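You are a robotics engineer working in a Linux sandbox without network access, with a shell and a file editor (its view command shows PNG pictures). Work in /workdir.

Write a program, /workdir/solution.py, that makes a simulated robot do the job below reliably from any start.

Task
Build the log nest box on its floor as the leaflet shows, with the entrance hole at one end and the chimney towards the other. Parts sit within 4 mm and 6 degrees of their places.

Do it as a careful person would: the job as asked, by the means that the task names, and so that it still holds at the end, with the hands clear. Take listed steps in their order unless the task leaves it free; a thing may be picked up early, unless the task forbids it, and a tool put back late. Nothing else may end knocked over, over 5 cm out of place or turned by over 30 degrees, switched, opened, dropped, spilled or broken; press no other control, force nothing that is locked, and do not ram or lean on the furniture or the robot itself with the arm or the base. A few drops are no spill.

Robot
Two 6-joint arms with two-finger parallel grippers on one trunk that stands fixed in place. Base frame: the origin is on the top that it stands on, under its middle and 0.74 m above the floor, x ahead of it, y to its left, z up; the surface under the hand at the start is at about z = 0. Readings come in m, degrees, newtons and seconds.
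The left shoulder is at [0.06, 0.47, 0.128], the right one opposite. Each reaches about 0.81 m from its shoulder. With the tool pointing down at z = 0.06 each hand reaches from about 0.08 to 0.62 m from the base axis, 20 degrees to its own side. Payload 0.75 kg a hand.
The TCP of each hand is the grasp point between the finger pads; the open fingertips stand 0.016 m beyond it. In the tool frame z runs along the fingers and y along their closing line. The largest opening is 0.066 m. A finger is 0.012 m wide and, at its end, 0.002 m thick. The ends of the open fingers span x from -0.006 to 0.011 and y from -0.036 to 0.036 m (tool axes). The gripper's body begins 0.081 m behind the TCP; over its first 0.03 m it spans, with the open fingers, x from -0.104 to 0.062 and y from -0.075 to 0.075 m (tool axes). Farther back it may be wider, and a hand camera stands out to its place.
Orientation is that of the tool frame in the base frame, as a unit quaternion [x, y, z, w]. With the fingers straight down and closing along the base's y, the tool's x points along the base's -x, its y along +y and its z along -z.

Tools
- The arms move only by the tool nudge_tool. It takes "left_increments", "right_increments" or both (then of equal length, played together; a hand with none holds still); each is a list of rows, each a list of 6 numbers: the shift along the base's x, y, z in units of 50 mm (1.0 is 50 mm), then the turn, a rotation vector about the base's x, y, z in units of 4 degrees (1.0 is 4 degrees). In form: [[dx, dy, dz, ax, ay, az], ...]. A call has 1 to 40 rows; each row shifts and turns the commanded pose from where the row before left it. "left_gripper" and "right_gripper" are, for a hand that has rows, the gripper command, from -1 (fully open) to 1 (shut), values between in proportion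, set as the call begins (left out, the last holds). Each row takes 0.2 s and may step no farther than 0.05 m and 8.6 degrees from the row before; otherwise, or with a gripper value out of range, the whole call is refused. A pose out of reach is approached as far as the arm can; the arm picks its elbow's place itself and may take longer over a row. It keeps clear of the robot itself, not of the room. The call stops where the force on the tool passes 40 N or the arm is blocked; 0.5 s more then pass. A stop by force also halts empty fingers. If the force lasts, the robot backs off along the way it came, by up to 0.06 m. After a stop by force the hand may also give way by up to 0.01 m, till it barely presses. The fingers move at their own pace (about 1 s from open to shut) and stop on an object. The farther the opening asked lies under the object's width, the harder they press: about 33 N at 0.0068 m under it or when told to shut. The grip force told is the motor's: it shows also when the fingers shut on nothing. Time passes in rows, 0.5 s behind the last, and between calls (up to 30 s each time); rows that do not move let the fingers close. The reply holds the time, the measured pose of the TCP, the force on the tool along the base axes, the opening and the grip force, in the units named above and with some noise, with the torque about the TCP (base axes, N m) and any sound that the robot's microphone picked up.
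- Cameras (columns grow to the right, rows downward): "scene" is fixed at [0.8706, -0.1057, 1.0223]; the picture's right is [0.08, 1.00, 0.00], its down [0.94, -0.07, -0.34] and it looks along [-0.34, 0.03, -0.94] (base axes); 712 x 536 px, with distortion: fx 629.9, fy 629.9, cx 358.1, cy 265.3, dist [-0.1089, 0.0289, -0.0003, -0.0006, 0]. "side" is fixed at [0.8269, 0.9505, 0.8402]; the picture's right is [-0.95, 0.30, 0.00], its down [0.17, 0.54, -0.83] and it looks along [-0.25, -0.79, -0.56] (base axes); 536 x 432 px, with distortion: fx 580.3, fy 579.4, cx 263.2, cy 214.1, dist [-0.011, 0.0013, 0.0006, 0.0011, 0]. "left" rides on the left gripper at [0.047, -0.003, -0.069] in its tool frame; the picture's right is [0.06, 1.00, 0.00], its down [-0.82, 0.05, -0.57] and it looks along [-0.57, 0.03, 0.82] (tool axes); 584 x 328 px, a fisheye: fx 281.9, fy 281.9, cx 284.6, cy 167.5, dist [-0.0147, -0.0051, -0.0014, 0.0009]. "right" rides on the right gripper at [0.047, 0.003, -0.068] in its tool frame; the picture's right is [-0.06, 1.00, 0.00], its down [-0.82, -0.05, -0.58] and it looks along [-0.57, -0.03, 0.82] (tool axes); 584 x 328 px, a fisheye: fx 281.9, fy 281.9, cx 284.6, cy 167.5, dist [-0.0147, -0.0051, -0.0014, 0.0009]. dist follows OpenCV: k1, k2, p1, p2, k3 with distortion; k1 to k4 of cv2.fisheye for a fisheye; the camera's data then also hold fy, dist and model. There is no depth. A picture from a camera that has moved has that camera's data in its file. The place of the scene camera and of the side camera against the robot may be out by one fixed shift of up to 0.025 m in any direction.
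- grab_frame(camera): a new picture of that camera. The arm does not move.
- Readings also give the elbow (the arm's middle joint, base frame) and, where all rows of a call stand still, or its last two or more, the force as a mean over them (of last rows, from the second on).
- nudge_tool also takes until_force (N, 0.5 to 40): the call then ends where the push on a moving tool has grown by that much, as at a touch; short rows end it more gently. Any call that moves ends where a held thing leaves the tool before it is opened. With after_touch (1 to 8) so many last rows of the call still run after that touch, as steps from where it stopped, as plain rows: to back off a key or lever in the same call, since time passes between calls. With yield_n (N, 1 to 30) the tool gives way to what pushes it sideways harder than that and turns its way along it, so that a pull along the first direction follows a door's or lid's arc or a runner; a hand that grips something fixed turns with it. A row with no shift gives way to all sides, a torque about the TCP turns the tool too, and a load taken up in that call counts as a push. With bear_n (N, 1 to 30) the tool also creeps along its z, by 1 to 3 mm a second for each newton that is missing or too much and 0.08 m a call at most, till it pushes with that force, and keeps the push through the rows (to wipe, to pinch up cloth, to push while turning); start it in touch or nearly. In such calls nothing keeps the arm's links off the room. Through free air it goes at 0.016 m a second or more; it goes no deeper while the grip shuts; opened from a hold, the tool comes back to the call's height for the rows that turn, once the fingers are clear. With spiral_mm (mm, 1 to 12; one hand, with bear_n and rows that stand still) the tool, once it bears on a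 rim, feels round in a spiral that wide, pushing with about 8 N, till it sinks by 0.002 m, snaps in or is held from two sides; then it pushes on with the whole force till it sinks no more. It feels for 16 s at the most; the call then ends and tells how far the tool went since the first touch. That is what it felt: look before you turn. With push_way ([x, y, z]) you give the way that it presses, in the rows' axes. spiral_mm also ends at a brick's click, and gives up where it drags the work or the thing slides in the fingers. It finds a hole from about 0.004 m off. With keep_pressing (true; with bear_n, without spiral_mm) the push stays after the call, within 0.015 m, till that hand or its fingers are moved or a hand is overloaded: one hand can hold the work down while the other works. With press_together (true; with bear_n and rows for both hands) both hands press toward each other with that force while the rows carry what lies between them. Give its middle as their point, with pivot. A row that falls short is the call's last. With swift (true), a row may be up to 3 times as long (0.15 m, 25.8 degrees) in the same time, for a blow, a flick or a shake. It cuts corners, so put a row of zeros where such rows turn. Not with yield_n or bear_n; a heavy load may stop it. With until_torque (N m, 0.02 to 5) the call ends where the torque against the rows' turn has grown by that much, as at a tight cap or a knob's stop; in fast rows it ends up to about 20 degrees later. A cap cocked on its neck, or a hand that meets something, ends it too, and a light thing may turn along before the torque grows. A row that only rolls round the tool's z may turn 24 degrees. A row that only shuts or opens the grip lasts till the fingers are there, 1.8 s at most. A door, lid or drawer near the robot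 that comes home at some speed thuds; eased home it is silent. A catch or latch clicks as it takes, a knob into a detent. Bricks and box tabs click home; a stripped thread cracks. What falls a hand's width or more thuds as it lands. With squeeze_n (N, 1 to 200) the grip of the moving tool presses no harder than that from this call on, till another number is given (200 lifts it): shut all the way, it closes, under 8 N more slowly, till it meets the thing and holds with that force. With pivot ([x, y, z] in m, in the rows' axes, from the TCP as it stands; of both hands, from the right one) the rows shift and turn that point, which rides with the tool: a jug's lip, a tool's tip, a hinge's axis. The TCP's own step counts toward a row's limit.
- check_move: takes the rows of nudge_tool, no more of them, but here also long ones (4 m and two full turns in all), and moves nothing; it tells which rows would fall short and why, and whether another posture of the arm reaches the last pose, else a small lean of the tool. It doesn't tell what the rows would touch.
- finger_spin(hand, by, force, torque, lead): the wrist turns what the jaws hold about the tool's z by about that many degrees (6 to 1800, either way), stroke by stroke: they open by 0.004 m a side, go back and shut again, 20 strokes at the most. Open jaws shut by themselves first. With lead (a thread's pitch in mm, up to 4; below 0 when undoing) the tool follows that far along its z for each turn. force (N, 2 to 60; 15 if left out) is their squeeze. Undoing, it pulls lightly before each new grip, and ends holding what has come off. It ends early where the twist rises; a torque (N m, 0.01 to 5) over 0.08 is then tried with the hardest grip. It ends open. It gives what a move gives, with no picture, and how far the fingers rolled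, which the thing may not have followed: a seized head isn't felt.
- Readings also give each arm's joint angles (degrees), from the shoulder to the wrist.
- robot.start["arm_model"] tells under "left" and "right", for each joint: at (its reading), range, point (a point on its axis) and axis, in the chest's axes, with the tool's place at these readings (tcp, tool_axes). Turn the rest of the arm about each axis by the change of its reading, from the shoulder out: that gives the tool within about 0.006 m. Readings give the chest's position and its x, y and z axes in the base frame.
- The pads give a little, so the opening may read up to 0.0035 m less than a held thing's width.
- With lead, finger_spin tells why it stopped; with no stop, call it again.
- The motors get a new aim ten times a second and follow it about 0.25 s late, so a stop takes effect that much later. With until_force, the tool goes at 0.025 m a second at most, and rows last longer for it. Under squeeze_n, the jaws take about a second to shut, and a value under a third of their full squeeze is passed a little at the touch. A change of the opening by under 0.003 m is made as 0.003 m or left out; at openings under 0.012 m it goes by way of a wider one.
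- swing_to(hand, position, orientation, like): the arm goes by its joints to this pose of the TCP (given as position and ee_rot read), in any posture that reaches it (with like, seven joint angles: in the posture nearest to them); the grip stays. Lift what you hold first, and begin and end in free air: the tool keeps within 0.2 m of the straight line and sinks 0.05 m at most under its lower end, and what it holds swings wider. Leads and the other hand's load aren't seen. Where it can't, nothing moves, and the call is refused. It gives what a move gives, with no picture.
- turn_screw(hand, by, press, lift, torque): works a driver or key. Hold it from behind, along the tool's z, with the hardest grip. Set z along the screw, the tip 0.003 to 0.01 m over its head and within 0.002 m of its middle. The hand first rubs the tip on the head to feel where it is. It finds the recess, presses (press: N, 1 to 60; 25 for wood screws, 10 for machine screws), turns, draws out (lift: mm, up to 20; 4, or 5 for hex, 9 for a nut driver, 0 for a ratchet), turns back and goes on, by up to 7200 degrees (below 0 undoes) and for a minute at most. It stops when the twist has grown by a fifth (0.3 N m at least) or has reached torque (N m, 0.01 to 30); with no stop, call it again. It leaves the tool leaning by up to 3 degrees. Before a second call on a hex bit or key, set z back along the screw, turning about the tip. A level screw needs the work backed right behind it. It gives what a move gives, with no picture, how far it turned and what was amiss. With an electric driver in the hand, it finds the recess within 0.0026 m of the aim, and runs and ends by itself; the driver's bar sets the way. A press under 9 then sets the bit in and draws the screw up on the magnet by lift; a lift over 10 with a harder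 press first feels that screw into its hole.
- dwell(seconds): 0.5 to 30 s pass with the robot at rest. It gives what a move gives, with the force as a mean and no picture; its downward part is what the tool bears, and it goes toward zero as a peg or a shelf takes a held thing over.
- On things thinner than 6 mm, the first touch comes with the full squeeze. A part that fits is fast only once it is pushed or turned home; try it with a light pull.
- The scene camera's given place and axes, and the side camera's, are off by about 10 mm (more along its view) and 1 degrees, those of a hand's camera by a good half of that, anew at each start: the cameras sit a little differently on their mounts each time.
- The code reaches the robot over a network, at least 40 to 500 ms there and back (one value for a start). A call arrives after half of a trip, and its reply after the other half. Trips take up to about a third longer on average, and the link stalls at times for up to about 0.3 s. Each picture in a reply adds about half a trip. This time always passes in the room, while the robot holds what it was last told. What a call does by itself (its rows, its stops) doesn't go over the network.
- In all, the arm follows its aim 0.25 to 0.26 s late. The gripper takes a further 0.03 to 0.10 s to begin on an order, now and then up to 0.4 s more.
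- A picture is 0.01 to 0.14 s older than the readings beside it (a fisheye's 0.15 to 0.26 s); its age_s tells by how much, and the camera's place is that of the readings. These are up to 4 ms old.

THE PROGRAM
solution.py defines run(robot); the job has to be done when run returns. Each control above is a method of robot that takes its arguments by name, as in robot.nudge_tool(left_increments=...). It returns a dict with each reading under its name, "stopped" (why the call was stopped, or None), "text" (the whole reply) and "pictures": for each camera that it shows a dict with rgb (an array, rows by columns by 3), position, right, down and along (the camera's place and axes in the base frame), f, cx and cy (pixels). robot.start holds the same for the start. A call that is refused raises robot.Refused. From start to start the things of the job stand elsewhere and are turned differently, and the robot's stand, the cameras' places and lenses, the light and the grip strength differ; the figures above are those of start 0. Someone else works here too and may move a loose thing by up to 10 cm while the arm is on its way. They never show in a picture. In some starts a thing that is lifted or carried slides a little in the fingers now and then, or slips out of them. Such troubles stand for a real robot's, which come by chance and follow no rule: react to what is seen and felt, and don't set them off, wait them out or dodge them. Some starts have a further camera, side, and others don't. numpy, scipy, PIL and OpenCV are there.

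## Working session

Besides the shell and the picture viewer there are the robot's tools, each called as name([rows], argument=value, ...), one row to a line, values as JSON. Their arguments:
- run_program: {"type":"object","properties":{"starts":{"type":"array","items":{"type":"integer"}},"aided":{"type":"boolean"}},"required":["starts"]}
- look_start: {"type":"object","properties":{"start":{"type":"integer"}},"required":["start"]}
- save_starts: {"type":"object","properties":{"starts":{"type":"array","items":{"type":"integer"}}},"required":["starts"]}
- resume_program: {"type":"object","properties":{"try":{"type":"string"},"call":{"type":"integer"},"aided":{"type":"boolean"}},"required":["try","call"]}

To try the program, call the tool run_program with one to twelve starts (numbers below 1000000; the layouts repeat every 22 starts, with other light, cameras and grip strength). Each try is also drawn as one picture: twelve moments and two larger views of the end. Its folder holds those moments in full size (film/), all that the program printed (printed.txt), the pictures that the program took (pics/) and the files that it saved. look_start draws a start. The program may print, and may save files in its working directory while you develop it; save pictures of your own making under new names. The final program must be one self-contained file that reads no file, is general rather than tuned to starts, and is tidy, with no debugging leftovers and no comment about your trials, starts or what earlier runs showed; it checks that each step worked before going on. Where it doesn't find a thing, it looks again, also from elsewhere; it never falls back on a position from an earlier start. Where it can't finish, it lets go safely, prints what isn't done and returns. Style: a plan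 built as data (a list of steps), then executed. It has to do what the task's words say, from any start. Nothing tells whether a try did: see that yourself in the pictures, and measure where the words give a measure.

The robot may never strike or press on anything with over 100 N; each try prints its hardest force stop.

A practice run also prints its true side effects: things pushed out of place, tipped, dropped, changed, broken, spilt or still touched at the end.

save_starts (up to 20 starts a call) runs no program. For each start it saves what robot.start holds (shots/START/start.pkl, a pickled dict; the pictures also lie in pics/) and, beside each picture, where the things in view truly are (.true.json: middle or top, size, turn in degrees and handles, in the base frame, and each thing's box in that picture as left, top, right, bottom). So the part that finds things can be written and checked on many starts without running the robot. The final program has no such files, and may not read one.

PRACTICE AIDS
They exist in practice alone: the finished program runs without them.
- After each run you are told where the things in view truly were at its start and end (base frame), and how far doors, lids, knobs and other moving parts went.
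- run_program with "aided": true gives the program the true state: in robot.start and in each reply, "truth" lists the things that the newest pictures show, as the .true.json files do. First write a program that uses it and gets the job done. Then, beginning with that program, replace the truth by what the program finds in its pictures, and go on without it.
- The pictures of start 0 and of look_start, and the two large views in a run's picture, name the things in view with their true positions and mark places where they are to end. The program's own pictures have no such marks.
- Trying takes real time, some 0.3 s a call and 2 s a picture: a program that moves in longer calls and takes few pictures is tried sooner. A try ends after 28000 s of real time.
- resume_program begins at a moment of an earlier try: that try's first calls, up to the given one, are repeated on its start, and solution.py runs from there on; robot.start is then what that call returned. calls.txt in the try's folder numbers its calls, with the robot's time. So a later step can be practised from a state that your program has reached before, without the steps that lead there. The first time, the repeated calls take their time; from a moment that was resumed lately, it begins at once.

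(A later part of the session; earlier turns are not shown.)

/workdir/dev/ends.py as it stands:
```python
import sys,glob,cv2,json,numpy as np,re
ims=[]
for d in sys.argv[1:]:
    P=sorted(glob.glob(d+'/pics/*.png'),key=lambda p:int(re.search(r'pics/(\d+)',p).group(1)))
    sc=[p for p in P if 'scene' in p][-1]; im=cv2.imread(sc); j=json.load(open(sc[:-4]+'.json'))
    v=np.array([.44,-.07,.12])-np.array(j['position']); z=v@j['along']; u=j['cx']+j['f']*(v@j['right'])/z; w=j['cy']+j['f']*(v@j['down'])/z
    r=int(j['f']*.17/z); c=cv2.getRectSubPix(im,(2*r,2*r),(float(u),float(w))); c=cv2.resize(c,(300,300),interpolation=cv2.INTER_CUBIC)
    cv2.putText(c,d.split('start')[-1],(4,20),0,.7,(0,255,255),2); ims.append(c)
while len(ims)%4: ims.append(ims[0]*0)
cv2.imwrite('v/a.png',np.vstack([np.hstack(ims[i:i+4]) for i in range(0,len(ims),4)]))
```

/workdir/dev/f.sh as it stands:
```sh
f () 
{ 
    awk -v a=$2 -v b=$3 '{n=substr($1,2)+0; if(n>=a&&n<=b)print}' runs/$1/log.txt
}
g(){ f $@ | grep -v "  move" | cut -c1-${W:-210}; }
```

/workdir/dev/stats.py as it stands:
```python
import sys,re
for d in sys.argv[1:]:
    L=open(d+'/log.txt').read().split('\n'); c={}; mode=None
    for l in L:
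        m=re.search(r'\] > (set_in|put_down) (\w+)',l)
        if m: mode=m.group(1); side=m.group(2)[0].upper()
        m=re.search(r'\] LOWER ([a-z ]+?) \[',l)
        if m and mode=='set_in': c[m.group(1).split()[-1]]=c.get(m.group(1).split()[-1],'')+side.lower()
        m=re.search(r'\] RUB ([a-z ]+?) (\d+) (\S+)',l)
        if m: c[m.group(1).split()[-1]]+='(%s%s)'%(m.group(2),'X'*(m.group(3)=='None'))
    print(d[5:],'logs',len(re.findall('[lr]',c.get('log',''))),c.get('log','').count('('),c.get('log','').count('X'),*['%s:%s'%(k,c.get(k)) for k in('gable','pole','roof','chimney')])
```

run_program(starts=[144,145,146,147,148,149,150,151,152,153,154])

```text
start 144: the program ran to its end; ended at 1166 s after 646 calls; force stops 0; side effects: none; picture: runs/023_start144/film.png
truly, at the start (base frame, m): nest box floor middle [0.44, -0.07, 0.027], turned 90.0 degrees; notched log middle [0.572, -0.215, 0.024], turned -180.0 degrees; notched log middle [0.572, -0.268, 0.024], turned -180.0 degrees; notched log middle [0.581, -0.314, 0.024], turned -174.0 degrees; notched log middle [0.572, -0.374, 0.024], turned -180.0 degrees; notched log middle [0.543, -0.419, 0.024], turned 0.0 degrees; notched log middle [0.572, -0.48, 0.024], turned -180.0 degrees; notched log middle [0.455, -0.295, 0.024], turned 90.0 degrees; notched log middle [0.403, -0.295, 0.024], turned 90.0 degrees; notched log middle [0.639, -0.099, 0.024], turned 85.0 degrees; notched log middle [0.585, -0.07, 0.024], turned 90.0 degrees; notched log middle [0.64, 0.13, 0.024], turned 90.0 degrees; notched log middle [0.43, 0.067, 0.024], turned -180.0 degrees; entrance gable middle [0.585, 0.13, 0.05], turned 90.0 degrees; plain gable middle [0.351, -0.4, 0.05], turned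 100.0 degrees; ridge pole middle [0.43, 0.122, 0.02], turned 90.0 degrees
truly, at the end (base frame, m): nest box floor middle [0.441, -0.069, 0.027], turned 90.0 degrees; notched log middle [0.441, -0.124, 0.054], turned 180.0 degrees; notched log middle [0.442, -0.125, 0.078], turned -180.0 degrees; notched log middle [0.442, -0.013, 0.078], turned -180.0 degrees; notched log middle [0.498, -0.069, 0.09], turned -90.0 degrees; notched log middle [0.386, -0.069, 0.09], turned 90.0 degrees; notched log middle [0.442, -0.126, 0.101], turned 180.0 degrees; notched log middle [0.498, -0.068, 0.066], turned 90.0 degrees; notched log middle [0.386, -0.069, 0.066], turned 90.0 degrees; notched log middle [0.442, -0.012, 0.054], turned 0.0 degrees; notched log middle [0.385, -0.069, 0.042], turned 90.0 degrees; notched log middle [0.443, -0.014, 0.101], turned 180.0 degrees; notched log middle [0.497, -0.069, 0.042], turned 90.0 degrees; entrance gable middle [0.499, -0.069, 0.14], turned 90.0 degrees; plain gable middle [0.387, -0.07, 0.14], turned 90.0 degrees; ridge pole middle [0.443, -0.07, 0.169], turned -90.0 degrees
The nest box is built. No part is seen more than 2.6 mm beside its place.

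start 145: the program ran to its end; ended at 1162 s after 604 calls; force stops 0; side effects: none; picture: runs/023_start145/film.png
truly, at the start (base frame, m): nest box floor middle [0.44, -0.07, 0.027], turned 90.0 degrees; notched log middle [0.572, -0.215, 0.024], turned 180.0 degrees; notched log middle [0.572, -0.268, 0.024], turned 180.0 degrees; notched log middle [0.572, -0.321, 0.024], turned 180.0 degrees; notched log middle [0.572, -0.374, 0.024], turned 180.0 degrees; notched log middle [0.572, -0.427, 0.024], turned 180.0 degrees; notched log middle [0.572, -0.48, 0.024], turned 180.0 degrees; notched log middle [0.455, -0.295, 0.024], turned 90.0 degrees; notched log middle [0.403, -0.295, 0.024], turned 90.0 degrees; notched log middle [0.64, -0.07, 0.024], turned 90.0 degrees; notched log middle [0.585, -0.07, 0.024], turned 90.0 degrees; notched log middle [0.64, 0.13, 0.024], turned 90.0 degrees; notched log middle [0.43, 0.067, 0.024], turned 180.0 degrees; entrance gable middle [0.585, 0.13, 0.05], turned 90.0 degrees; plain gable middle [0.35, -0.295, 0.05], turned 90.0 degrees; ridge pole middle [0.43, 0.122, 0.02], turned 90.0 degrees
truly, at the end (base frame, m): nest box floor middle [0.44, -0.07, 0.027], turned 90.0 degrees; notched log middle [0.441, -0.126, 0.054], turned 180.0 degrees; notched log middle [0.441, -0.126, 0.078], turned 180.0 degrees; notched log middle [0.442, -0.014, 0.078], turned 180.0 degrees; notched log middle [0.497, -0.071, 0.09], turned -90.0 degrees; notched log middle [0.385, -0.07, 0.09], turned -90.0 degrees; notched log middle [0.441, -0.126, 0.101], turned 179.0 degrees; notched log middle [0.498, -0.07, 0.066], turned 90.0 degrees; notched log middle [0.385, -0.07, 0.066], turned 90.0 degrees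; notched log middle [0.441, -0.014, 0.054], turned 180.0 degrees; notched log middle [0.385, -0.07, 0.042], turned 90.0 degrees; notched log middle [0.442, -0.014, 0.101], turned 179.0 degrees; notched log middle [0.497, -0.07, 0.042], turned 90.0 degrees; entrance gable middle [0.498, -0.071, 0.14], turned -91.0 degrees; plain gable middle [0.386, -0.069, 0.14], turned 89.0 degrees; ridge pole middle [0.441, -0.07, 0.169], turned -91.0 degrees
The nest box is built. No part is seen more than 2.2 mm beside its place.

start 146: the program ran to its end; ended at 1463 s after 676 calls; force stops 0; side effects: none; picture: runs/023_start146/film.png
truly, at the start (base frame, m): nest box floor middle [0.439, -0.072, 0.027], turned 91.0 degrees; notched log middle [0.574, -0.215, 0.024], turned -179.0 degrees; notched log middle [0.575, -0.268, 0.024], turned -179.0 degrees; notched log middle [0.576, -0.321, 0.024], turned -179.0 degrees; notched log middle [0.577, -0.374, 0.024], turned -179.0 degrees; notched log middle [0.577, -0.427, 0.024], turned -179.0 degrees; notched log middle [0.578, -0.48, 0.024], turned -179.0 degrees; notched log middle [0.458, -0.297, 0.024], turned 91.0 degrees; notched log middle [0.406, -0.298, 0.024], turned 91.0 degrees; notched log middle [0.639, -0.069, 0.024], turned 91.0 degrees; notched log middle [0.584, -0.07, 0.024], turned 91.0 degrees; notched log middle [0.636, 0.131, 0.024], turned 91.0 degrees; notched log middle [0.427, 0.065, 0.024], turned -179.0 degrees; entrance gable middle [0.615, 0.324, 0.05], turned -110.0 degrees; plain gable middle [0.353, -0.299, 0.05], turned 91.0 degrees; ridge pole middle [0.426, 0.12, 0.02], turned 91.0 degrees
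truly, at the end (base frame, m): nest box floor middle [0.44, -0.072, 0.027], turned 91.0 degrees; notched log middle [0.442, -0.128, 0.054], turned -179.0 degrees; notched log middle [0.441, -0.128, 0.078], turned -179.0 degrees; notched log middle [0.44, -0.016, 0.078], turned -179.0 degrees; notched log middle [0.384, -0.073, 0.09], turned -89.0 degrees; notched log middle [0.441, -0.128, 0.101], turned -179.0 degrees; notched log middle [0.44, -0.016, 0.101], turned -179.0 degrees; notched log middle [0.497, -0.071, 0.066], turned -89.0 degrees; notched log middle [0.385, -0.073, 0.066], turned 91.0 degrees; notched log middle [0.44, -0.016, 0.054], turned -179.0 degrees; notched log middle [0.384, -0.073, 0.042], turned 91.0 degrees; notched log middle [0.496, -0.072, 0.09], turned 91.0 degrees; notched log middle [0.496, -0.071, 0.042], turned 91.0 degrees; entrance gable middle [0.497, -0.072, 0.14], turned -89.0 degrees; plain gable middle [0.385, -0.073, 0.14], turned 91.0 degrees; ridge pole middle [0.441, -0.072, 0.169], turned -89.0 degrees
The nest box is built. No part is seen more than 1.7 mm beside its place.

start 147: the program ran to its end; ended at 1518 s after 904 calls; force stops 0; side effects: none; picture: runs/023_start147/film.png
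truly, at the start (base frame, m): nest box floor middle [0.44, -0.07, 0.027], turned 90.0 degrees; notched log middle [0.572, -0.215, 0.024], turned 180.0 degrees; notched log middle [0.572, -0.268, 0.024], turned 180.0 degrees; notched log middle [0.572, -0.321, 0.024], turned 180.0 degrees; notched log middle [0.572, -0.374, 0.024], turned 180.0 degrees; notched log middle [0.572, -0.427, 0.024], turned 180.0 degrees; notched log middle [0.572, -0.48, 0.024], turned 180.0 degrees; notched log middle [0.455, -0.295, 0.024], turned 90.0 degrees; notched log middle [0.398, -0.274, 0.024], turned -86.0 degrees; notched log middle [0.64, -0.07, 0.024], turned 90.0 degrees; notched log middle [0.585, -0.07, 0.024], turned 90.0 degrees; notched log middle [0.662, 0.127, 0.024], turned 77.0 degrees; notched log middle [0.43, 0.067, 0.024], turned 180.0 degrees; entrance gable middle [0.585, 0.13, 0.05], turned 90.0 degrees; plain gable middle [0.35, -0.295, 0.05], turned 90.0 degrees; ridge pole middle [0.43, 0.122, 0.02], turned 90.0 degrees
truly, at the end (base frame, m): nest box floor middle [0.44, -0.07, 0.027], turned 90.0 degrees; notched log middle [0.441, -0.126, 0.054], turned 180.0 degrees; notched log middle [0.442, -0.126, 0.078], turned 180.0 degrees; notched log middle [0.442, -0.014, 0.078], turned 180.0 degrees; notched log middle [0.387, -0.07, 0.09], turned -90.0 degrees; notched log middle [0.443, -0.127, 0.101], turned -180.0 degrees; notched log middle [0.442, -0.015, 0.101], turned -180.0 degrees; notched log middle [0.386, -0.071, 0.066], turned 90.0 degrees; notched log middle [0.498, -0.071, 0.066], turned 90.0 degrees; notched log middle [0.441, -0.014, 0.054], turned 180.0 degrees; notched log middle [0.385, -0.071, 0.042], turned 90.0 degrees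; notched log middle [0.499, -0.07, 0.09], turned 90.0 degrees; notched log middle [0.497, -0.071, 0.042], turned 90.0 degrees; entrance gable middle [0.499, -0.071, 0.14], turned 90.0 degrees; plain gable middle [0.386, -0.071, 0.14], turned 90.0 degrees; ridge pole middle [0.441, -0.071, 0.169], turned -90.0 degrees
The nest box is built. No part is seen more than 2.2 mm beside its place.

start 148: the program ran to its end; ended at 1063 s after 692 calls; force stops 0; side effects: none; picture: runs/023_start148/film.png
truly, at the start (base frame, m): nest box floor middle [0.432, -0.118, 0.027], turned 90.0 degrees; notched log middle [0.565, -0.263, 0.024], turned -180.0 degrees; notched log middle [0.565, -0.316, 0.024], turned -180.0 degrees; notched log middle [0.566, -0.369, 0.024], turned -180.0 degrees; notched log middle [0.566, -0.422, 0.024], turned -180.0 degrees; notched log middle [0.566, -0.475, 0.024], turned -180.0 degrees; notched log middle [0.505, -0.528, 0.024], turned -176.0 degrees; notched log middle [0.448, -0.343, 0.024], turned 90.0 degrees; notched log middle [0.396, -0.343, 0.024], turned 90.0 degrees; notched log middle [0.632, -0.117, 0.024], turned 90.0 degrees; notched log middle [0.577, -0.118, 0.024], turned 90.0 degrees; notched log middle [0.632, 0.083, 0.024], turned 90.0 degrees; notched log middle [0.422, 0.019, 0.024], turned -180.0 degrees; entrance gable middle [0.577, 0.082, 0.05], turned 90.0 degrees; plain gable middle [0.338, -0.379, 0.05], turned 87.0 degrees; ridge pole middle [0.422, 0.074, 0.02], turned 90.0 degrees
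truly, at the end (base frame, m): nest box floor middle [0.433, -0.118, 0.027], turned 90.0 degrees; notched log middle [0.434, -0.174, 0.054], turned -179.0 degrees; notched log middle [0.435, -0.174, 0.078], turned -180.0 degrees; notched log middle [0.434, -0.062, 0.078], turned -180.0 degrees; notched log middle [0.49, -0.118, 0.09], turned -90.0 degrees; notched log middle [0.378, -0.118, 0.09], turned -90.0 degrees; notched log middle [0.434, -0.174, 0.101], turned 180.0 degrees; notched log middle [0.49, -0.117, 0.066], turned -89.0 degrees; notched log middle [0.378, -0.118, 0.066], turned 90.0 degrees; notched log middle [0.433, -0.062, 0.054], turned 1.0 degrees; notched log middle [0.377, -0.118, 0.042], turned -90.0 degrees; notched log middle [0.434, -0.062, 0.101], turned 180.0 degrees; notched log middle [0.489, -0.117, 0.042], turned -90.0 degrees; entrance gable middle [0.49, -0.118, 0.14], turned 90.0 degrees; plain gable middle [0.378, -0.118, 0.14], turned 90.0 degrees; ridge pole middle [0.436, -0.118, 0.169], turned -90.0 degrees
The nest box is built. No part is seen more than 2.7 mm beside its place.

start 149: the program ran to its end; ended at 1114 s after 618 calls; force stops 0; side effects: none; picture: runs/023_start149/film.png
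truly, at the start (base frame, m): nest box floor middle [0.437, -0.068, 0.027], turned 91.0 degrees; notched log middle [0.572, -0.211, 0.024], turned -179.0 degrees; notched log middle [0.573, -0.264, 0.024], turned -179.0 degrees; notched log middle [0.574, -0.317, 0.024], turned -179.0 degrees; notched log middle [0.575, -0.37, 0.024], turned -179.0 degrees; notched log middle [0.576, -0.423, 0.024], turned -179.0 degrees; notched log middle [0.577, -0.476, 0.024], turned -179.0 degrees; notched log middle [0.456, -0.293, 0.024], turned 91.0 degrees; notched log middle [0.404, -0.294, 0.024], turned 91.0 degrees; notched log middle [0.637, -0.064, 0.024], turned 91.0 degrees; notched log middle [0.582, -0.065, 0.024], turned 91.0 degrees; notched log middle [0.633, 0.136, 0.024], turned 91.0 degrees; notched log middle [0.424, 0.069, 0.024], turned -179.0 degrees; entrance gable middle [0.578, 0.134, 0.05], turned 91.0 degrees; plain gable middle [0.351, -0.295, 0.05], turned 91.0 degrees; ridge pole middle [0.423, 0.124, 0.02], turned 91.0 degrees
truly, at the end (base frame, m): nest box floor middle [0.437, -0.068, 0.027], turned 91.0 degrees; notched log middle [0.439, -0.124, 0.054], turned -178.0 degrees; notched log middle [0.439, -0.124, 0.078], turned -179.0 degrees; notched log middle [0.436, -0.012, 0.078], turned -179.0 degrees; notched log middle [0.494, -0.067, 0.09], turned -89.0 degrees; notched log middle [0.382, -0.07, 0.09], turned -89.0 degrees; notched log middle [0.439, -0.125, 0.101], turned -179.0 degrees; notched log middle [0.494, -0.067, 0.066], turned -89.0 degrees; notched log middle [0.382, -0.069, 0.066], turned 91.0 degrees; notched log middle [0.437, -0.012, 0.054], turned -178.0 degrees; notched log middle [0.382, -0.07, 0.042],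 turned 91.0 degrees; notched log middle [0.437, -0.013, 0.101], turned -178.0 degrees; notched log middle [0.494, -0.067, 0.042], turned 91.0 degrees; entrance gable middle [0.494, -0.068, 0.14], turned 91.0 degrees; plain gable middle [0.382, -0.071, 0.14], turned 92.0 degrees; ridge pole middle [0.438, -0.07, 0.169], turned -89.0 degrees
The nest box is built. No part is seen more than 2.6 mm beside its place.

start 150: the program ran to its end; ended at 1036 s after 666 calls; force stops 0; side effects: none; picture: runs/023_start150/film.png
truly, at the start (base frame, m): nest box floor middle [0.44, -0.07, 0.027], turned 90.0 degrees; notched log middle [0.572, -0.215, 0.024], turned -180.0 degrees; notched log middle [0.572, -0.268, 0.024], turned -180.0 degrees; notched log middle [0.572, -0.321, 0.024], turned -180.0 degrees; notched log middle [0.572, -0.374, 0.024], turned -180.0 degrees; notched log middle [0.572, -0.427, 0.024], turned -180.0 degrees; notched log middle [0.572, -0.48, 0.024], turned -180.0 degrees; notched log middle [0.455, -0.295, 0.024], turned 90.0 degrees; notched log middle [0.403, -0.295, 0.024], turned 90.0 degrees; notched log middle [0.653, -0.093, 0.024], turned -84.0 degrees; notched log middle [0.585, -0.07, 0.024], turned 90.0 degrees; notched log middle [0.64, 0.13, 0.024], turned 90.0 degrees; notched log middle [0.43, 0.067, 0.024], turned -180.0 degrees; entrance gable middle [0.585, 0.13, 0.05], turned 90.0 degrees; plain gable middle [0.35, -0.295, 0.05], turned 90.0 degrees; ridge pole middle [0.43, 0.122, 0.02], turned 90.0 degrees
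truly, at the end (base frame, m): nest box floor middle [0.441, -0.069, 0.027], turned 90.0 degrees; notched log middle [0.442, -0.125, 0.054], turned 180.0 degrees; notched log middle [0.442, -0.125, 0.078], turned 180.0 degrees; notched log middle [0.441, -0.013, 0.078], turned 180.0 degrees; notched log middle [0.497, -0.069, 0.09], turned -90.0 degrees; notched log middle [0.385, -0.069, 0.09], turned -90.0 degrees; notched log middle [0.441, -0.125, 0.101], turned -180.0 degrees; notched log middle [0.498, -0.069, 0.066], turned -90.0 degrees; notched log middle [0.386, -0.069, 0.066], turned 90.0 degrees; notched log middle [0.441, -0.013, 0.054], turned 0.0 degrees; notched log middle [0.385, -0.069, 0.042], turned 90.0 degrees; notched log middle [0.441, -0.013, 0.101], turned -180.0 degrees; notched log middle [0.497, -0.069, 0.042], turned 90.0 degrees; entrance gable middle [0.497, -0.069, 0.14], turned 90.0 degrees; plain gable middle [0.385, -0.07, 0.14], turned 90.0 degrees; ridge pole middle [0.442, -0.07, 0.169], turned -90.0 degrees
The nest box is built. No part is seen more than 1.8 mm beside its place.

start 151: the program ran to its end; ended at 1350 s after 625 calls; force stops 0; side effects: none; picture: runs/023_start151/film.png
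truly, at the start (base frame, m): nest box floor middle [0.44, -0.07, 0.027], turned 90.0 degrees; notched log middle [0.572, -0.215, 0.024], turned -180.0 degrees; notched log middle [0.608, -0.276, 0.024], turned -4.0 degrees; notched log middle [0.572, -0.321, 0.024], turned -180.0 degrees; notched log middle [0.572, -0.374, 0.024], turned -180.0 degrees; notched log middle [0.548, -0.416, 0.024], turned -5.0 degrees; notched log middle [0.572, -0.48, 0.024], turned -180.0 degrees; notched log middle [0.455, -0.295, 0.024], turned 90.0 degrees; notched log middle [0.403, -0.295, 0.024], turned 90.0 degrees; notched log middle [0.64, -0.07, 0.024], turned 90.0 degrees; notched log middle [0.587, -0.096, 0.024], turned 98.0 degrees; notched log middle [0.64, 0.13, 0.024], turned 90.0 degrees; notched log middle [0.43, 0.067, 0.024], turned -180.0 degrees; entrance gable middle [0.585, 0.13, 0.05], turned 90.0 degrees; plain gable middle [0.345, -0.273, 0.05], turned 76.0 degrees; ridge pole middle [0.43, 0.122, 0.02], turned 90.0 degrees
truly, at the end (base frame, m): nest box floor middle [0.44, -0.07, 0.027], turned 90.0 degrees; notched log middle [0.441, -0.125, 0.054], turned 180.0 degrees; notched log middle [0.441, -0.126, 0.078], turned 0.0 degrees; notched log middle [0.441, -0.014, 0.078], turned 180.0 degrees; notched log middle [0.497, -0.071, 0.09], turned -90.0 degrees; notched log middle [0.385, -0.07, 0.09], turned 90.0 degrees; notched log middle [0.441, -0.126, 0.101], turned 179.0 degrees; notched log middle [0.497, -0.07, 0.066], turned -90.0 degrees; notched log middle [0.385, -0.07, 0.066], turned 90.0 degrees; notched log middle [0.441, -0.013, 0.054], turned 180.0 degrees; notched log middle [0.385, -0.07, 0.042], turned 90.0 degrees; notched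 log middle [0.441, -0.014, 0.101], turned 179.0 degrees; notched log middle [0.497, -0.069, 0.042], turned 90.0 degrees; entrance gable middle [0.497, -0.072, 0.14], turned 90.0 degrees; plain gable middle [0.385, -0.07, 0.14], turned 90.0 degrees; ridge pole middle [0.441, -0.071, 0.169], turned -91.0 degrees
The nest box is built. No part is seen more than 2.8 mm beside its place.

start 152: the program ran to its end; ended at 1326 s after 640 calls; force stops 0; side effects: none; picture: runs/023_start152/film.png
truly, at the start (base frame, m): nest box floor middle [0.44, -0.07, 0.027], turned 90.0 degrees; notched log middle [0.572, -0.215, 0.024], turned -180.0 degrees; notched log middle [0.572, -0.268, 0.024], turned -180.0 degrees; notched log middle [0.572, -0.321, 0.024], turned -180.0 degrees; notched log middle [0.572, -0.374, 0.024], turned -180.0 degrees; notched log middle [0.589, -0.418, 0.024], turned 7.0 degrees; notched log middle [0.572, -0.48, 0.024], turned -180.0 degrees; notched log middle [0.455, -0.295, 0.024], turned 90.0 degrees; notched log middle [0.403, -0.295, 0.024], turned 90.0 degrees; notched log middle [0.64, -0.07, 0.024], turned 90.0 degrees; notched log middle [0.595, -0.098, 0.024], turned -87.0 degrees; notched log middle [0.64, 0.13, 0.024], turned 90.0 degrees; notched log middle [0.43, 0.067, 0.024], turned -180.0 degrees; entrance gable middle [0.555, 0.131, 0.05], turned -93.0 degrees; plain gable middle [0.259, -0.362, 0.011], turned -109.0 degrees; ridge pole middle [0.43, 0.122, 0.02], turned 90.0 degrees
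truly, at the end (base frame, m): nest box floor middle [0.44, -0.07, 0.027], turned 90.0 degrees; notched log middle [0.441, -0.126, 0.054], turned 180.0 degrees; notched log middle [0.441, -0.126, 0.078], turned -180.0 degrees; notched log middle [0.497, -0.07, 0.09], turned -90.0 degrees; notched log middle [0.385, -0.071, 0.09], turned -90.0 degrees; notched log middle [0.441, -0.127, 0.101], turned 0.0 degrees; notched log middle [0.44, -0.015, 0.101], turned -180.0 degrees; notched log middle [0.497, -0.07, 0.066], turned -90.0 degrees; notched log middle [0.385, -0.07, 0.066], turned 90.0 degrees; notched log middle [0.441, -0.014, 0.054], turned 0.0 degrees; notched log middle [0.385, -0.069, 0.042], turned -90.0 degrees; notched log middle [0.441, -0.014, 0.078], turned -180.0 degrees; notched log middle [0.497, -0.07, 0.042], turned -90.0 degrees; entrance gable middle [0.496, -0.071, 0.14], turned -90.0 degrees; plain gable middle [0.384, -0.071, 0.14], turned 90.0 degrees; ridge pole middle [0.439, -0.071, 0.169], turned -90.0 degrees
The nest box is built. No part is seen more than 2.9 mm beside its place.

start 153: the program ran to its end; ended at 1412 s after 648 calls; force stops 0; side effects: none; picture: runs/023_start153/film.png
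truly, at the start (base frame, m): nest box floor middle [0.44, -0.07, 0.027], turned 90.0 degrees; notched log middle [0.572, -0.215, 0.024], turned -180.0 degrees; notched log middle [0.572, -0.268, 0.024], turned -180.0 degrees; notched log middle [0.572, -0.321, 0.024], turned -180.0 degrees; notched log middle [0.572, -0.374, 0.024], turned -180.0 degrees; notched log middle [0.572, -0.427, 0.024], turned -180.0 degrees; notched log middle [0.572, -0.48, 0.024], turned -180.0 degrees; notched log middle [0.455, -0.295, 0.024], turned 90.0 degrees; notched log middle [0.403, -0.295, 0.024], turned 90.0 degrees; notched log middle [0.64, -0.07, 0.024], turned 90.0 degrees; notched log middle [0.585, -0.07, 0.024], turned 90.0 degrees; notched log middle [0.64, 0.13, 0.024], turned 90.0 degrees; notched log middle [0.43, 0.067, 0.024], turned -180.0 degrees; entrance gable middle [0.585, 0.13, 0.05], turned 90.0 degrees; plain gable middle [0.35, -0.295, 0.05], turned 90.0 degrees; ridge pole middle [0.43, 0.122, 0.02], turned 90.0 degrees
truly, at the end (base frame, m): nest box floor middle [0.44, -0.069, 0.027], turned 90.0 degrees; notched log middle [0.441, -0.125, 0.054], turned 180.0 degrees; notched log middle [0.441, -0.125, 0.078], turned -180.0 degrees; notched log middle [0.441, -0.013, 0.078], turned 180.0 degrees; notched log middle [0.497, -0.069, 0.09], turned -90.0 degrees; notched log middle [0.385, -0.069, 0.09], turned -90.0 degrees; notched log middle [0.442, -0.125, 0.101], turned 180.0 degrees; notched log middle [0.497, -0.069, 0.066], turned -90.0 degrees; notched log middle [0.385, -0.069, 0.066], turned 90.0 degrees; notched log middle [0.441, -0.013, 0.054], turned 180.0 degrees; notched log middle [0.385, -0.069, 0.042], turned 90.0 degrees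; notched log middle [0.441, -0.013, 0.101], turned 180.0 degrees; notched log middle [0.497, -0.069, 0.042], turned 90.0 degrees; entrance gable middle [0.498, -0.069, 0.14], turned 90.0 degrees; plain gable middle [0.385, -0.069, 0.14], turned 90.0 degrees; ridge pole middle [0.442, -0.069, 0.169], turned -90.0 degrees
The nest box is built. No part is seen more than 1.2 mm beside its place.

start 154: the program ran to its end; ended at 1207 s after 678 calls; force stops 0; side effects: none; picture: runs/023_start154/film.png
truly, at the start (base frame, m): nest box floor middle [0.44, -0.07, 0.027], turned 90.0 degrees; notched log middle [0.572, -0.215, 0.024], turned -180.0 degrees; notched log middle [0.572, -0.268, 0.024], turned -180.0 degrees; notched log middle [0.572, -0.321, 0.024], turned -180.0 degrees; notched log middle [0.572, -0.374, 0.024], turned -180.0 degrees; notched log middle [0.527, -0.429, 0.024], turned -177.0 degrees; notched log middle [0.572, -0.48, 0.024], turned -180.0 degrees; notched log middle [0.455, -0.295, 0.024], turned 90.0 degrees; notched log middle [0.403, -0.295, 0.024], turned 90.0 degrees; notched log middle [0.64, -0.07, 0.024], turned 90.0 degrees; notched log middle [0.585, -0.07, 0.024], turned 90.0 degrees; notched log middle [0.64, 0.13, 0.024], turned 90.0 degrees; notched log middle [0.43, 0.067, 0.024], turned -180.0 degrees; entrance gable middle [0.585, 0.13, 0.05], turned 90.0 degrees; plain gable middle [0.343, -0.354, 0.05], turned 84.0 degrees; ridge pole middle [0.43, 0.122, 0.02], turned 90.0 degrees
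truly, at the end (base frame, m): nest box floor middle [0.44, -0.071, 0.027], turned 90.0 degrees; notched log middle [0.44, -0.126, 0.054], turned 180.0 degrees; notched log middle [0.441, -0.127, 0.078], turned 180.0 degrees; notched log middle [0.441, -0.015, 0.078], turned 0.0 degrees; notched log middle [0.497, -0.071, 0.09], turned -90.0 degrees; notched log middle [0.385, -0.071, 0.09], turned -90.0 degrees; notched log middle [0.441, -0.126, 0.101], turned 180.0 degrees; notched log middle [0.497, -0.071, 0.066], turned -90.0 degrees; notched log middle [0.385, -0.071, 0.066], turned -90.0 degrees; notched log middle [0.44, -0.014, 0.054], turned 180.0 degrees; notched log middle [0.384, -0.07, 0.042], turned 90.0 degrees; notched log middle [0.441, -0.014, 0.101], turned 180.0 degrees; notched log middle [0.496, -0.07, 0.042], turned 90.0 degrees; entrance gable middle [0.497, -0.07, 0.14], turned 90.0 degrees; plain gable middle [0.385, -0.07, 0.14], turned 90.0 degrees; ridge pole middle [0.44, -0.07, 0.169], turned -90.0 degrees
The nest box is built. No part is seen more than 1.7 mm beside its place.
```

```bash
cd /workdir; export OMP_NUM_THREADS=1; grep -a "PRINT\|EXCEPTION\|STOPPED" runs/023_*/log.txt | cut -c1-200; python3 dev/stats.py runs/023_* | cut -c1-200; python3 dev/ends.py runs/023_*; ls -la v/a.png
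```

```text
runs/023_start144/log.txt:[123 254s] PRINT Stage 3: the log is not where it was.
runs/023_start144/log.txt:[645 1166s] PRINT The nest box is built. No part is seen more than 2.6 mm beside its place.
runs/023_start145/log.txt:[511 961s] STOPPED stopped in row 7 (left hand): the held thing left the tool; the commanded pose is now the measured one time: 961.1
runs/023_start145/log.txt:[511 961s] PRINT Stage 10: the left arm was stopped: stopped in row 7 (left hand): the held thing left the tool; the commanded pose is now the measured one.
runs/023_start145/log.txt:[603 1161s] PRINT The nest box is built. No part is seen more than 2.2 mm beside its place.
runs/023_start146/log.txt:[675 1462s] PRINT The nest box is built. No part is seen more than 1.7 mm beside its place.
runs/023_start147/log.txt:[123 259s] STOPPED stopped in row 9 (right hand): the held thing left the tool; the commanded pose is now the measured one time: 259.2
runs/023_start147/log.txt:[123 259s] PRINT Stage 3: the right arm was stopped: stopped in row 9 (right hand): the held thing left the tool; the commanded pose is now the measured one.
runs/023_start147/log.txt:[278 517s] PRINT Stage 5: the log is no longer held as it was.
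runs/023_start147/log.txt:[287 534s] PRINT Stage 5: the log is no longer held as it was.
runs/023_start147/log.txt:[522 908s] STOPPED stopped in row 7 (left hand): the held thing left the tool; the commanded pose is now the measured one time: 908.1
runs/023_start147/log.txt:[522 908s] PRINT Stage 8: the left arm was stopped: stopped in row 7 (left hand): the held thing left the tool; the commanded pose is now the measured one.
runs/023_start147/log.txt:[903 1518s] PRINT The nest box is built. No part is seen more than 2.2 mm beside its place.
runs/023_start148/log.txt:[691 1063s] PRINT The nest box is built. No part is seen more than 2.7 mm beside its place.
runs/023_start149/log.txt:[617 1114s] PRINT The nest box is built. No part is seen more than 2.6 mm beside its place.
runs/023_start150/log.txt:[665 1036s] PRINT The nest box is built. No part is seen more than 1.8 mm beside its place.
runs/023_start151/log.txt:[624 1349s] PRINT The nest box is built. No part is seen more than 2.8 mm beside its place.
runs/023_start152/log.txt:[639 1325s] PRINT The nest box is built. No part is seen more than 2.9 mm beside its place.
runs/023_start153/log.txt:[129 326s] PRINT Stage 3: the left arm finds no free way.
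runs/023_start153/log.txt:[395 835s] PRINT Stage 7: the chimney is not where it was.
runs/023_start153/log.txt:[647 1411s] PRINT The nest box is built. No part is seen more than 1.2 mm beside its place.
runs/023_start154/log.txt:[677 1207s] PRINT The nest box is built. No part is seen more than 1.7 mm beside its place.
023_start144 logs 12 2 0 gable:lr pole:rr roof:r chimney:l(1)l
023_start145 logs 12 1 0 gable:lr pole:rr roof:r chimney:ll
023_start146 logs 12 0 0 gable:lr pole:rr roof:r chimney:l(1)l
023_start147 logs 12 1 0 gable:lr(17X)r(17X)r pole:rr roof:r chimney:l(17X)l(1)lll
023_start148 logs 12 2 0 gable:lr pole:rr roof:r chimney:rr
023_start149 logs 12 2 0 gable:lr pole:rr roof:r chimney:ll
023_start150 logs 12 3 0 gable:lr pole:rr roof:r chimney:l(1)l
023_start151 logs 12 0 0 gable:lr pole:rr roof:r chimney:l(1)l
023_start152 logs 12 1 0 gable:ll(12) pole:r(1X)rr roof:r chimney:l(1)l
023_start153 logs 12 1 0 gable:lr pole:rr roof:r chimney:ll
023_start154 logs 13 1 1 gable:l(1)lr pole:rr roof:r chimney:ll
-rw-r--r-- 1 agent agent 1196501 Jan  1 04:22 v/a.png
```

View /workdir/v/a.png

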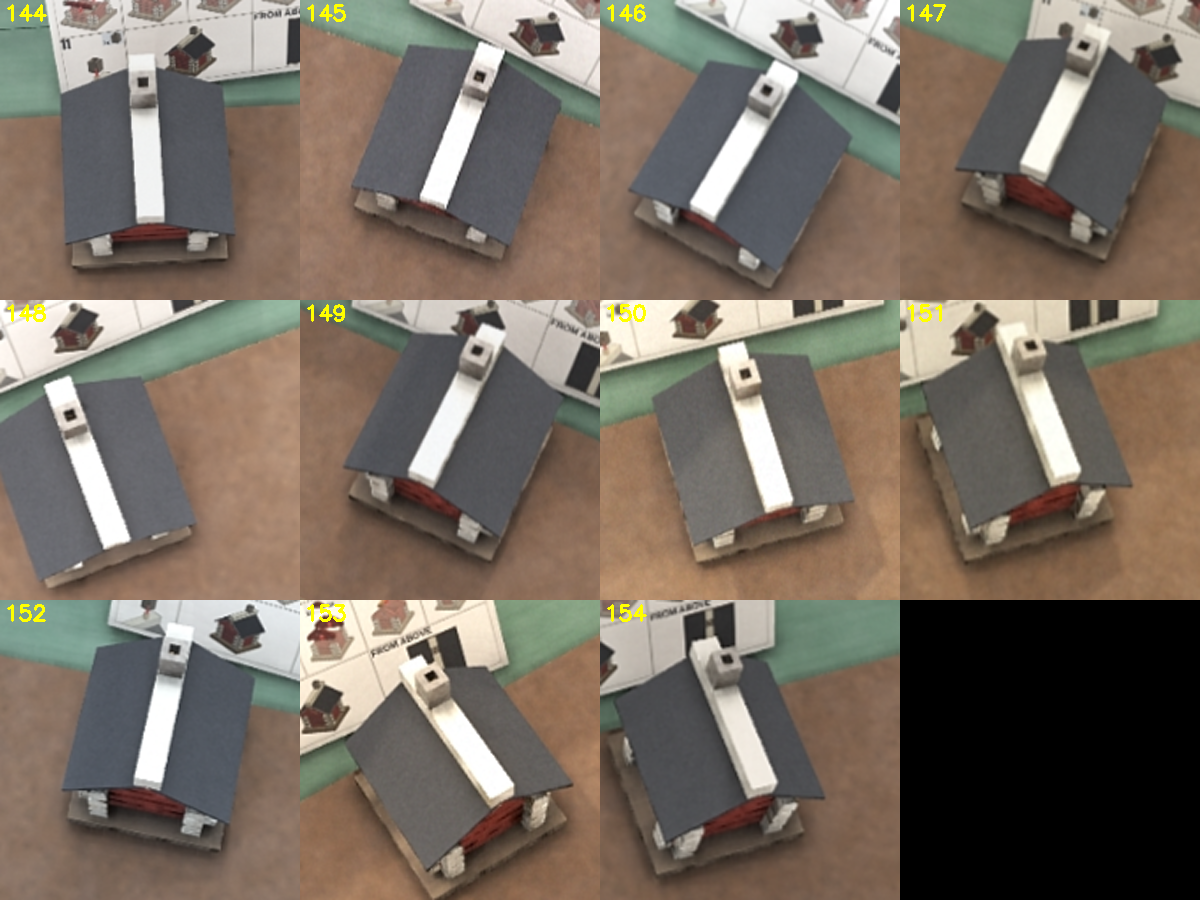

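```bash
cd /workdir; . dev/f.sh; W=200 f 023_start147 755 904 | grep -av "opening\|> park\|glance" | grep -av "   move . 1 \[ *-\?0\.[0-9 ] " | cut -c1-190 | tail -90
```

```text
[760 1302s] look  r 303/333 d[-0.1 -0.1 -0.  -0.1  0.  -0. ] l 253/268 d[-0.2  0.1 -0.3 -0.1 -0.1 -0. ] load 428/442 g[ 0.1  0.  -0.1 -0.  -0.   0. ] floor 0/0 0.6s
[762 1307s]   move r 2 [ 0.   1.9  0.  -1.7  2.4  0.1] err [-0.    0.07 -0.03  0.47  0.58 -1.53]
[766 1318s]   move l 2 [ 84.9 -27.5  48.7  21.4   2.6 141. ] err [ 0.21 -0.16  0.18  0.36 -0.03  0.17]
[767 1318s] look  r 336/370 d[-0.4 -0.  -0.4 -0.3 -0.1  0.1] load 256/267 g[ 0.5 -0.1  4.2 -0.8  0.8  1.1] floor 0/0 MOVED leaflet [ 0.4  3.6  0.  -0.  -0.   1.1] 0.3s
[767 1318s] > set_in right roof 
[767 1318s] > watch right  
[768 1324s]   move l 1 [-45.7  40.9  13.1 -95.4   0.7 -43.3] err [ 0.06 -0.01  0.53  0.23 -0.24 -0.17]
[770 1336s]   move r 3 [  14.7   -6.6   26.4  -87.5   -7.2 -233.9] err [ 0.17  0.02  1.03 -1.37 -1.    0.65]
[773 1336s] look  +S r 347/360 d[-0.9 -0.1 -0.  -0.1 -0.4 -0.1] load 316/330 g[-0.1 -0.  -0.1  0.1 -0.  -0.1] l 290/363 d[-0.5 -0.7 -0.1  0.2 -0.2  0.1] floor 24/29 1.7s
[778 1342s] look  +S r 345/361 d[-0.  -0.  -0.4  0.   0.  -0. ] load 322/340 g[-0.  0. -0.  0. -0. -0.] l 276/332 d[-0.  -0.4  0.3  0.  -0.1 -0. ] floor 23/29 1.8s
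[779 1348s]   move r 2 [0.  2.3 0.  0.7 0.6 0.5] err [ 0.06 -0.05 -0.05 -0.24 -0.09  1.  ]
[779 1348s] LOWER roof [-2.3 -2.4 23.8 -2.4 -0.8 19.1] -> [-0.5 -1.2  0.9 -0.5 -2.1 -0.8]
[782 1348s] look  +S r 371/378 d[-0.   0.1  0.2 -0.  -0.  -0. ] load 362/374 g[-0.7  0.5 -0.7 -0.1 -0.6 -0.4] l 287/346 d[-0.1 -0.1  0.2  0.1 -0.  -0. ] floor 26/29 2.2s
[782 1348s] misfit roof [-0.1 -0.1 -0.1] dz 0.5
[782 1348s] > centre right roof 
[782 1348s] misfit roof [-0.2 -1.5 -0.2] dz 0.5
[786 1352s] look  +S r 372/379 d[-0.1 -0.  -0.  -0.   0.  -0. ] load 364/376 g[-0.4  0.2 -0.2  0.  -0.3 -0.3] l 288/350 d[ 0.  -0.   0.2  0.  -0.  -0. ] floor 25/29 1.8s
[786 1352s] misfit roof [-1.4 -1.9  1. ] dz 0.6
[790 1357s] look  +S r 369/378 d[-0.  -0.   0.2  0.  -0.  -0. ] load 359/372 g[ 0.1 -0.1  0.1  0.1  0.1 -0. ] l 287/344 d[ 0.  -0.1  0.1  0.  -0.  -0. ] floor 23/29 2.2s
[790 1357s] misfit roof [-1.4 -0.9  0.7] dz 0.7
[794 1362s] look  +S r 368/378 d[-0.1  0.1  0.1  0.  -0.  -0. ] load 357/373 g[ 0. -0. -0.  0.  0.  0.] l 283/349 d[ 0.  -0.1  0.1  0.  -0.  -0. ] floor 22/29 2.4s
[794 1362s] > let_go right
[799 1369s] look  +S r 380/392 d[-0.   0.1 -0.2 -0.  -0.   0. ] l 305/357 d[-0.  -0.2  0.1  0.  -0.  -0. ] floor 26/29 2.1s
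[799 1369s] === END True cpu 25
[800 1369s] === STEP 11 chimney [ 40.2   0.  216.6]
[800 1369s] > take left chimney  
[801 1381s]   move l 3 [-25.    8.8 -32.3 150.1 -22.5 -58.3] err [-0.28 -0.26  0.17  0.29 -0.65  0.14]
[802 1381s] look  l 81/82 d[ 0.5 -0.3  0.6  0.  -0.  -0.1] floor 0/0 0.1s
[804 1383s] look  l 171/193 d[ 0.1 -0.1  0.4 -0.   0.   0.1] floor 0/0 0.1s
[805 1386s]   move l 2 [ 0.   3.1  0.   0.7 -0.9 -2.5] err [-0.01  0.19  0.22  0.05 -0.2   0.03]
[810 1392s] look  l 112/128 d[-0. -0. -0.  0. -0. -0.] load 61/77 g[-0.6  0.1 -0.6 -0.2  0.7  0. ] floor 0/0 0.1s
[810 1392s] > set_in left chimney 
[810 1392s] > watch left  
[811 1400s]   move r 3 [-18.4 -24.5  26.9  62.3 -18.1  87.2] err [ 0.86  0.32 -1.3  -2.6  -0.    3.7 ]
[812 1408s]   move l 3 [-17.   -6.2 -24.3 -95.  -11.1 155.7] err [-0.25 -0.47  0.51 -0.22 -0.74 -0.03]
[815 1408s] look  +S l 106/141 d[ 0.5 -0.5  0.2 -0.1 -0.  -0.1] load 51/101 g[-1.8 -0.   0.6  0.3  0.8  0.1] r 300/376 d[-0.7  0.  -0.1  0.1 -0.1  0. ] floor 6/7 MOVED leaflet [ 3.9 -0.7 -0.
[822 1415s] look  +S l 178/242 d[-0.4  0.3  0.4  0.  -0.  -0. ] load 53/96 g[-0.6  0.1  0.3 -0.1  0.4 -0.4] r 296/381 d[ 0.1 -0.1 -0.   0.   0.  -0. ] floor 8/9 1.0s
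[827 1427s]   move l 2 [0.  1.7 0.  1.3 1.2 0.4] err [ 0.03 -1.45 -0.65 -0.75 -0.21  0.11]
[827 1427s] LOWER chimney [ 1.6 -0.5 22.6  1.6  1.7 20.3] -> [ 2.  -0.5 22.8  2.  -0.  19.3]
[830 1427s] look  +S l 179/245 d[-0.4  0.1  0.1  0.  -0.  -0. ] load 50/93 g[-0.7  0.1  0.3 -0.5  3.5 -0.2] r 298/379 d[ 0.  -0.2  0.1 -0.   0.  -0. ] floor 9/9 1.0s
[830 1427s] misfit chimney [ 2.3  0.2 21.4] dz 0.7
[830 1427s] misfit chimney [ 2.3  0.2 21.4] dz 0.7
[847 1452s] RUB chimney 17 None sank 0.6
[847 1452s] misfit chimney [ 2.4  3.2 31.8] dz 0.1
[851 1454s] look  +S l 169/231 d[ 0.1 -0.2  0.1 -0.  -0.2 -0.1] load 101/130 g[ 9.4  0.8  5.8 -8.   4.1 -1.6] r 307/385 d[-0.2  0.  -0.1  0.   0.   0. ] floor 8/8 1.1s
[852 1458s]   move l 1 [  3.3   2.5   0.  -13.4   3.2  13. ] err [-0.12  0.14  0.22 -0.49  0.26 -0.22]
[857 1461s] look  +S l 161/199 d[-0.  -0.2 -0.3 -0.1 -0.1 -0.1] load 92/106 g[-0.  -0.1 -0.7  3.1 -0.7  0.5] r 327/378 d[-0.  -0.1  0.2 -0.   0.   0. ] floor 8/8 1.0s
[860 1468s]   move l 2 [0.  1.  0.  0.1 0.6 1.1] err [ 0.3  -0.44 -0.54 -0.9   0.22 -0.03]
[860 1468s] LOWER chimney [-0.4 -2.2 10.5 -0.4 -0.2 11. ] -> [-0.9 -1.2  8.8 -1.  -1.   9.4]
[863 1468s] look  +S l 172/204 d[ 0.   0.1  0.4  0.1 -0.1 -0.1] load 99/111 g[-0.2 -0.3  0.3  1.5 -1.2  0.5] r 328/378 d[-0.1 -0.1 -0.  -0.  -0.   0. ] floor 8/8 1.0s
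[863 1468s] misfit chimney [-0.4 -0.9  9.1] dz -0.3
[863 1468s] misfit chimney [-0.4 -0.9  9.1] dz -0.3
[864 1472s] RUB chimney 1 True sank 9.8
[867 1472s] look  +S l 155/212 d[ 0.1  0.2  0.2  0.1  0.  -0. ] load 77/116 g[ 0.7  0.   0.6  1.7 -1.7 -0.5] r 323/375 d[-0.1 -0.2 -0.  -0.  -0.   0. ] floor 8/8 0.9s
[867 1472s] misfit chimney [-2.4 -0.7 -1.8] dz -1.9
[868 1476s] LOWER chimney [ 0.2  1.3  4.6 -0.2 -1.3 13.8] -> [ 0.1  1.5  4.  -0.4 -1.2 13.4]
[871 1476s] look  +S l 160/213 d[-0.   0.  -0.1  0.  -0.  -0. ] load 82/115 g[-0.6 -0.1  0.4  0.9 -0.2 -0.2] r 312/370 d[-0.  -0.1  0.1 -0.  -0.   0. ] floor 8/8 0.9s
[871 1476s] misfit chimney [-2.4 -0.1  8.8] dz -2.1
[871 1476s] misfit chimney [-2.4 -0.1  8.8] dz -2.1
[875 1480s] look  +S l 122/164 d[-0.1  0.3 -0.1 -0.  -0.  -0. ] load 79/114 g[-0.4 -0.   0.4  0.7 -0.6  0.7] r 334/390 d[ 0.  -0.2 -0.   0.   0.   0. ] floor 8/8 0.9s
[876 1484s]   move l 1 [-2.3 -1.5  0.   9.2 -2.9 -3.4] err [-0.04  0.23  0.01  0.45  0.47  0.33]
[879 1484s] look  +S l 196/240 d[-0.  -0.   0.  -0.1 -0.   0. ] load 91/120 g[ 0.1 -0.2 -0.1  0.4  0.1  0. ] r 328/385 d[-0.  -0.   0.1  0.  -0.   0. ] floor 8/8 1.0s
[880 1489s]   move l 2 [ 0.   0.8  0.   0.2  0.2 -0.1] err [-0.03  0.77 -0.15  0.26  0.24 -0.07]
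[880 1489s] LOWER chimney [ 0.8 -0.8  8.8  0.8 -0.7  7.8] -> [ -0.6   0.8 -10.3  -0.6   0.5  -9.4]
[883 1489s] look  +S l 180/201 d[ 0.1 -0.2  0.1  0.  -0.  -0. ] load 75/82 g[ 1.3  0.1 -0.4 -2.2  2.7  0. ] r 281/346 d[-0.1  0.1  0.  -0.  -0.   0. ] floor 8/8 0.9s
[883 1489s] misfit chimney [ -0.6  -0.3 -10.9] dz 0.4
[884 1492s] LOWER chimney [ 0.  -1.5  1.  -0.   1.5 -0.8] -> [-0.2  0.4  1.4 -0.2  1.6 -1.2]
[887 1492s] look  +S l 169/194 d[-0.2 -0.1  0.   0.  -0.  -0. ] load 76/81 g[ 0.   0.   0.1 -0.3  0.1 -0.1] r 287/345 d[ 0.1  0.   0.1 -0.  -0.   0. ] floor 8/8 1.2s
[887 1492s] misfit chimney [-0.9  0.6 -0.1] dz 0.6
[887 1492s] > centre left chimney 
[887 1492s] misfit chimney [-2.9  0.7 -0. ] dz 0.6
[891 1496s] look  +S l 168/197 d[ 0.1 -0.1 -0.   0.  -0.1  0. ] load 75/80 g[-0.  -0.   0.   0.1  0.   0. ] r 280/341 d[-0.1  0.1  0.  -0.  -0.   0. ] floor 8/8 1.1s
[891 1496s] misfit chimney [-2.7  0.8 -0.2] dz 0.3
[895 1499s] look  +S l 176/200 d[ 0.  -0.1  0.2  0.  -0.  -0. ] load 72/80 g[ 0.   0.  -0.1 -0.2 -0.2 -0. ] r 276/339 d[ 0.   0.1 -0.1 -0.  -0.   0. ] floor 8/8 1.1s
[895 1499s] misfit chimney [-1.7  0.3 -0.1] dz 0.0
[895 1499s] > let_go left
[900 1505s] look  +S l 88/88 d[-0.1 -0.4 -0.7 -0.1 -0.1  0. ] r 297/357 d[-0.   0.1  0.2  0.  -0.  -0. ] floor 8/8 0.9s
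[900 1505s] === END True cpu 21
[902 1514s]   move l 1 [ 86.7 -42.8  39.4  47.3  34.3 -59.1] err [ 0.3   0.65 -0.64  0.55  0.59  0.55]
[903 1518s]   move r 1 [-83.8  -3.7 -14.   -9.2  49.2   9.9] err [-0.2  -0.25 -0.25 -1.34  1.33  0.66]
[903 1518s] misfit log [0.3 2.  0. ] dz -0.0
[903 1518s] misfit log [-2.2 -0.   0. ] dz -0.0
[903 1518s] misfit entrance gable [-0.3  2.   0. ] dz -0.0
[903 1518s] misfit roof [-2.2  0.1  0. ] dz 0.0
[903 1518s] PRINT The nest box is built. No part is seen more than 2.2 mm beside its place.
```

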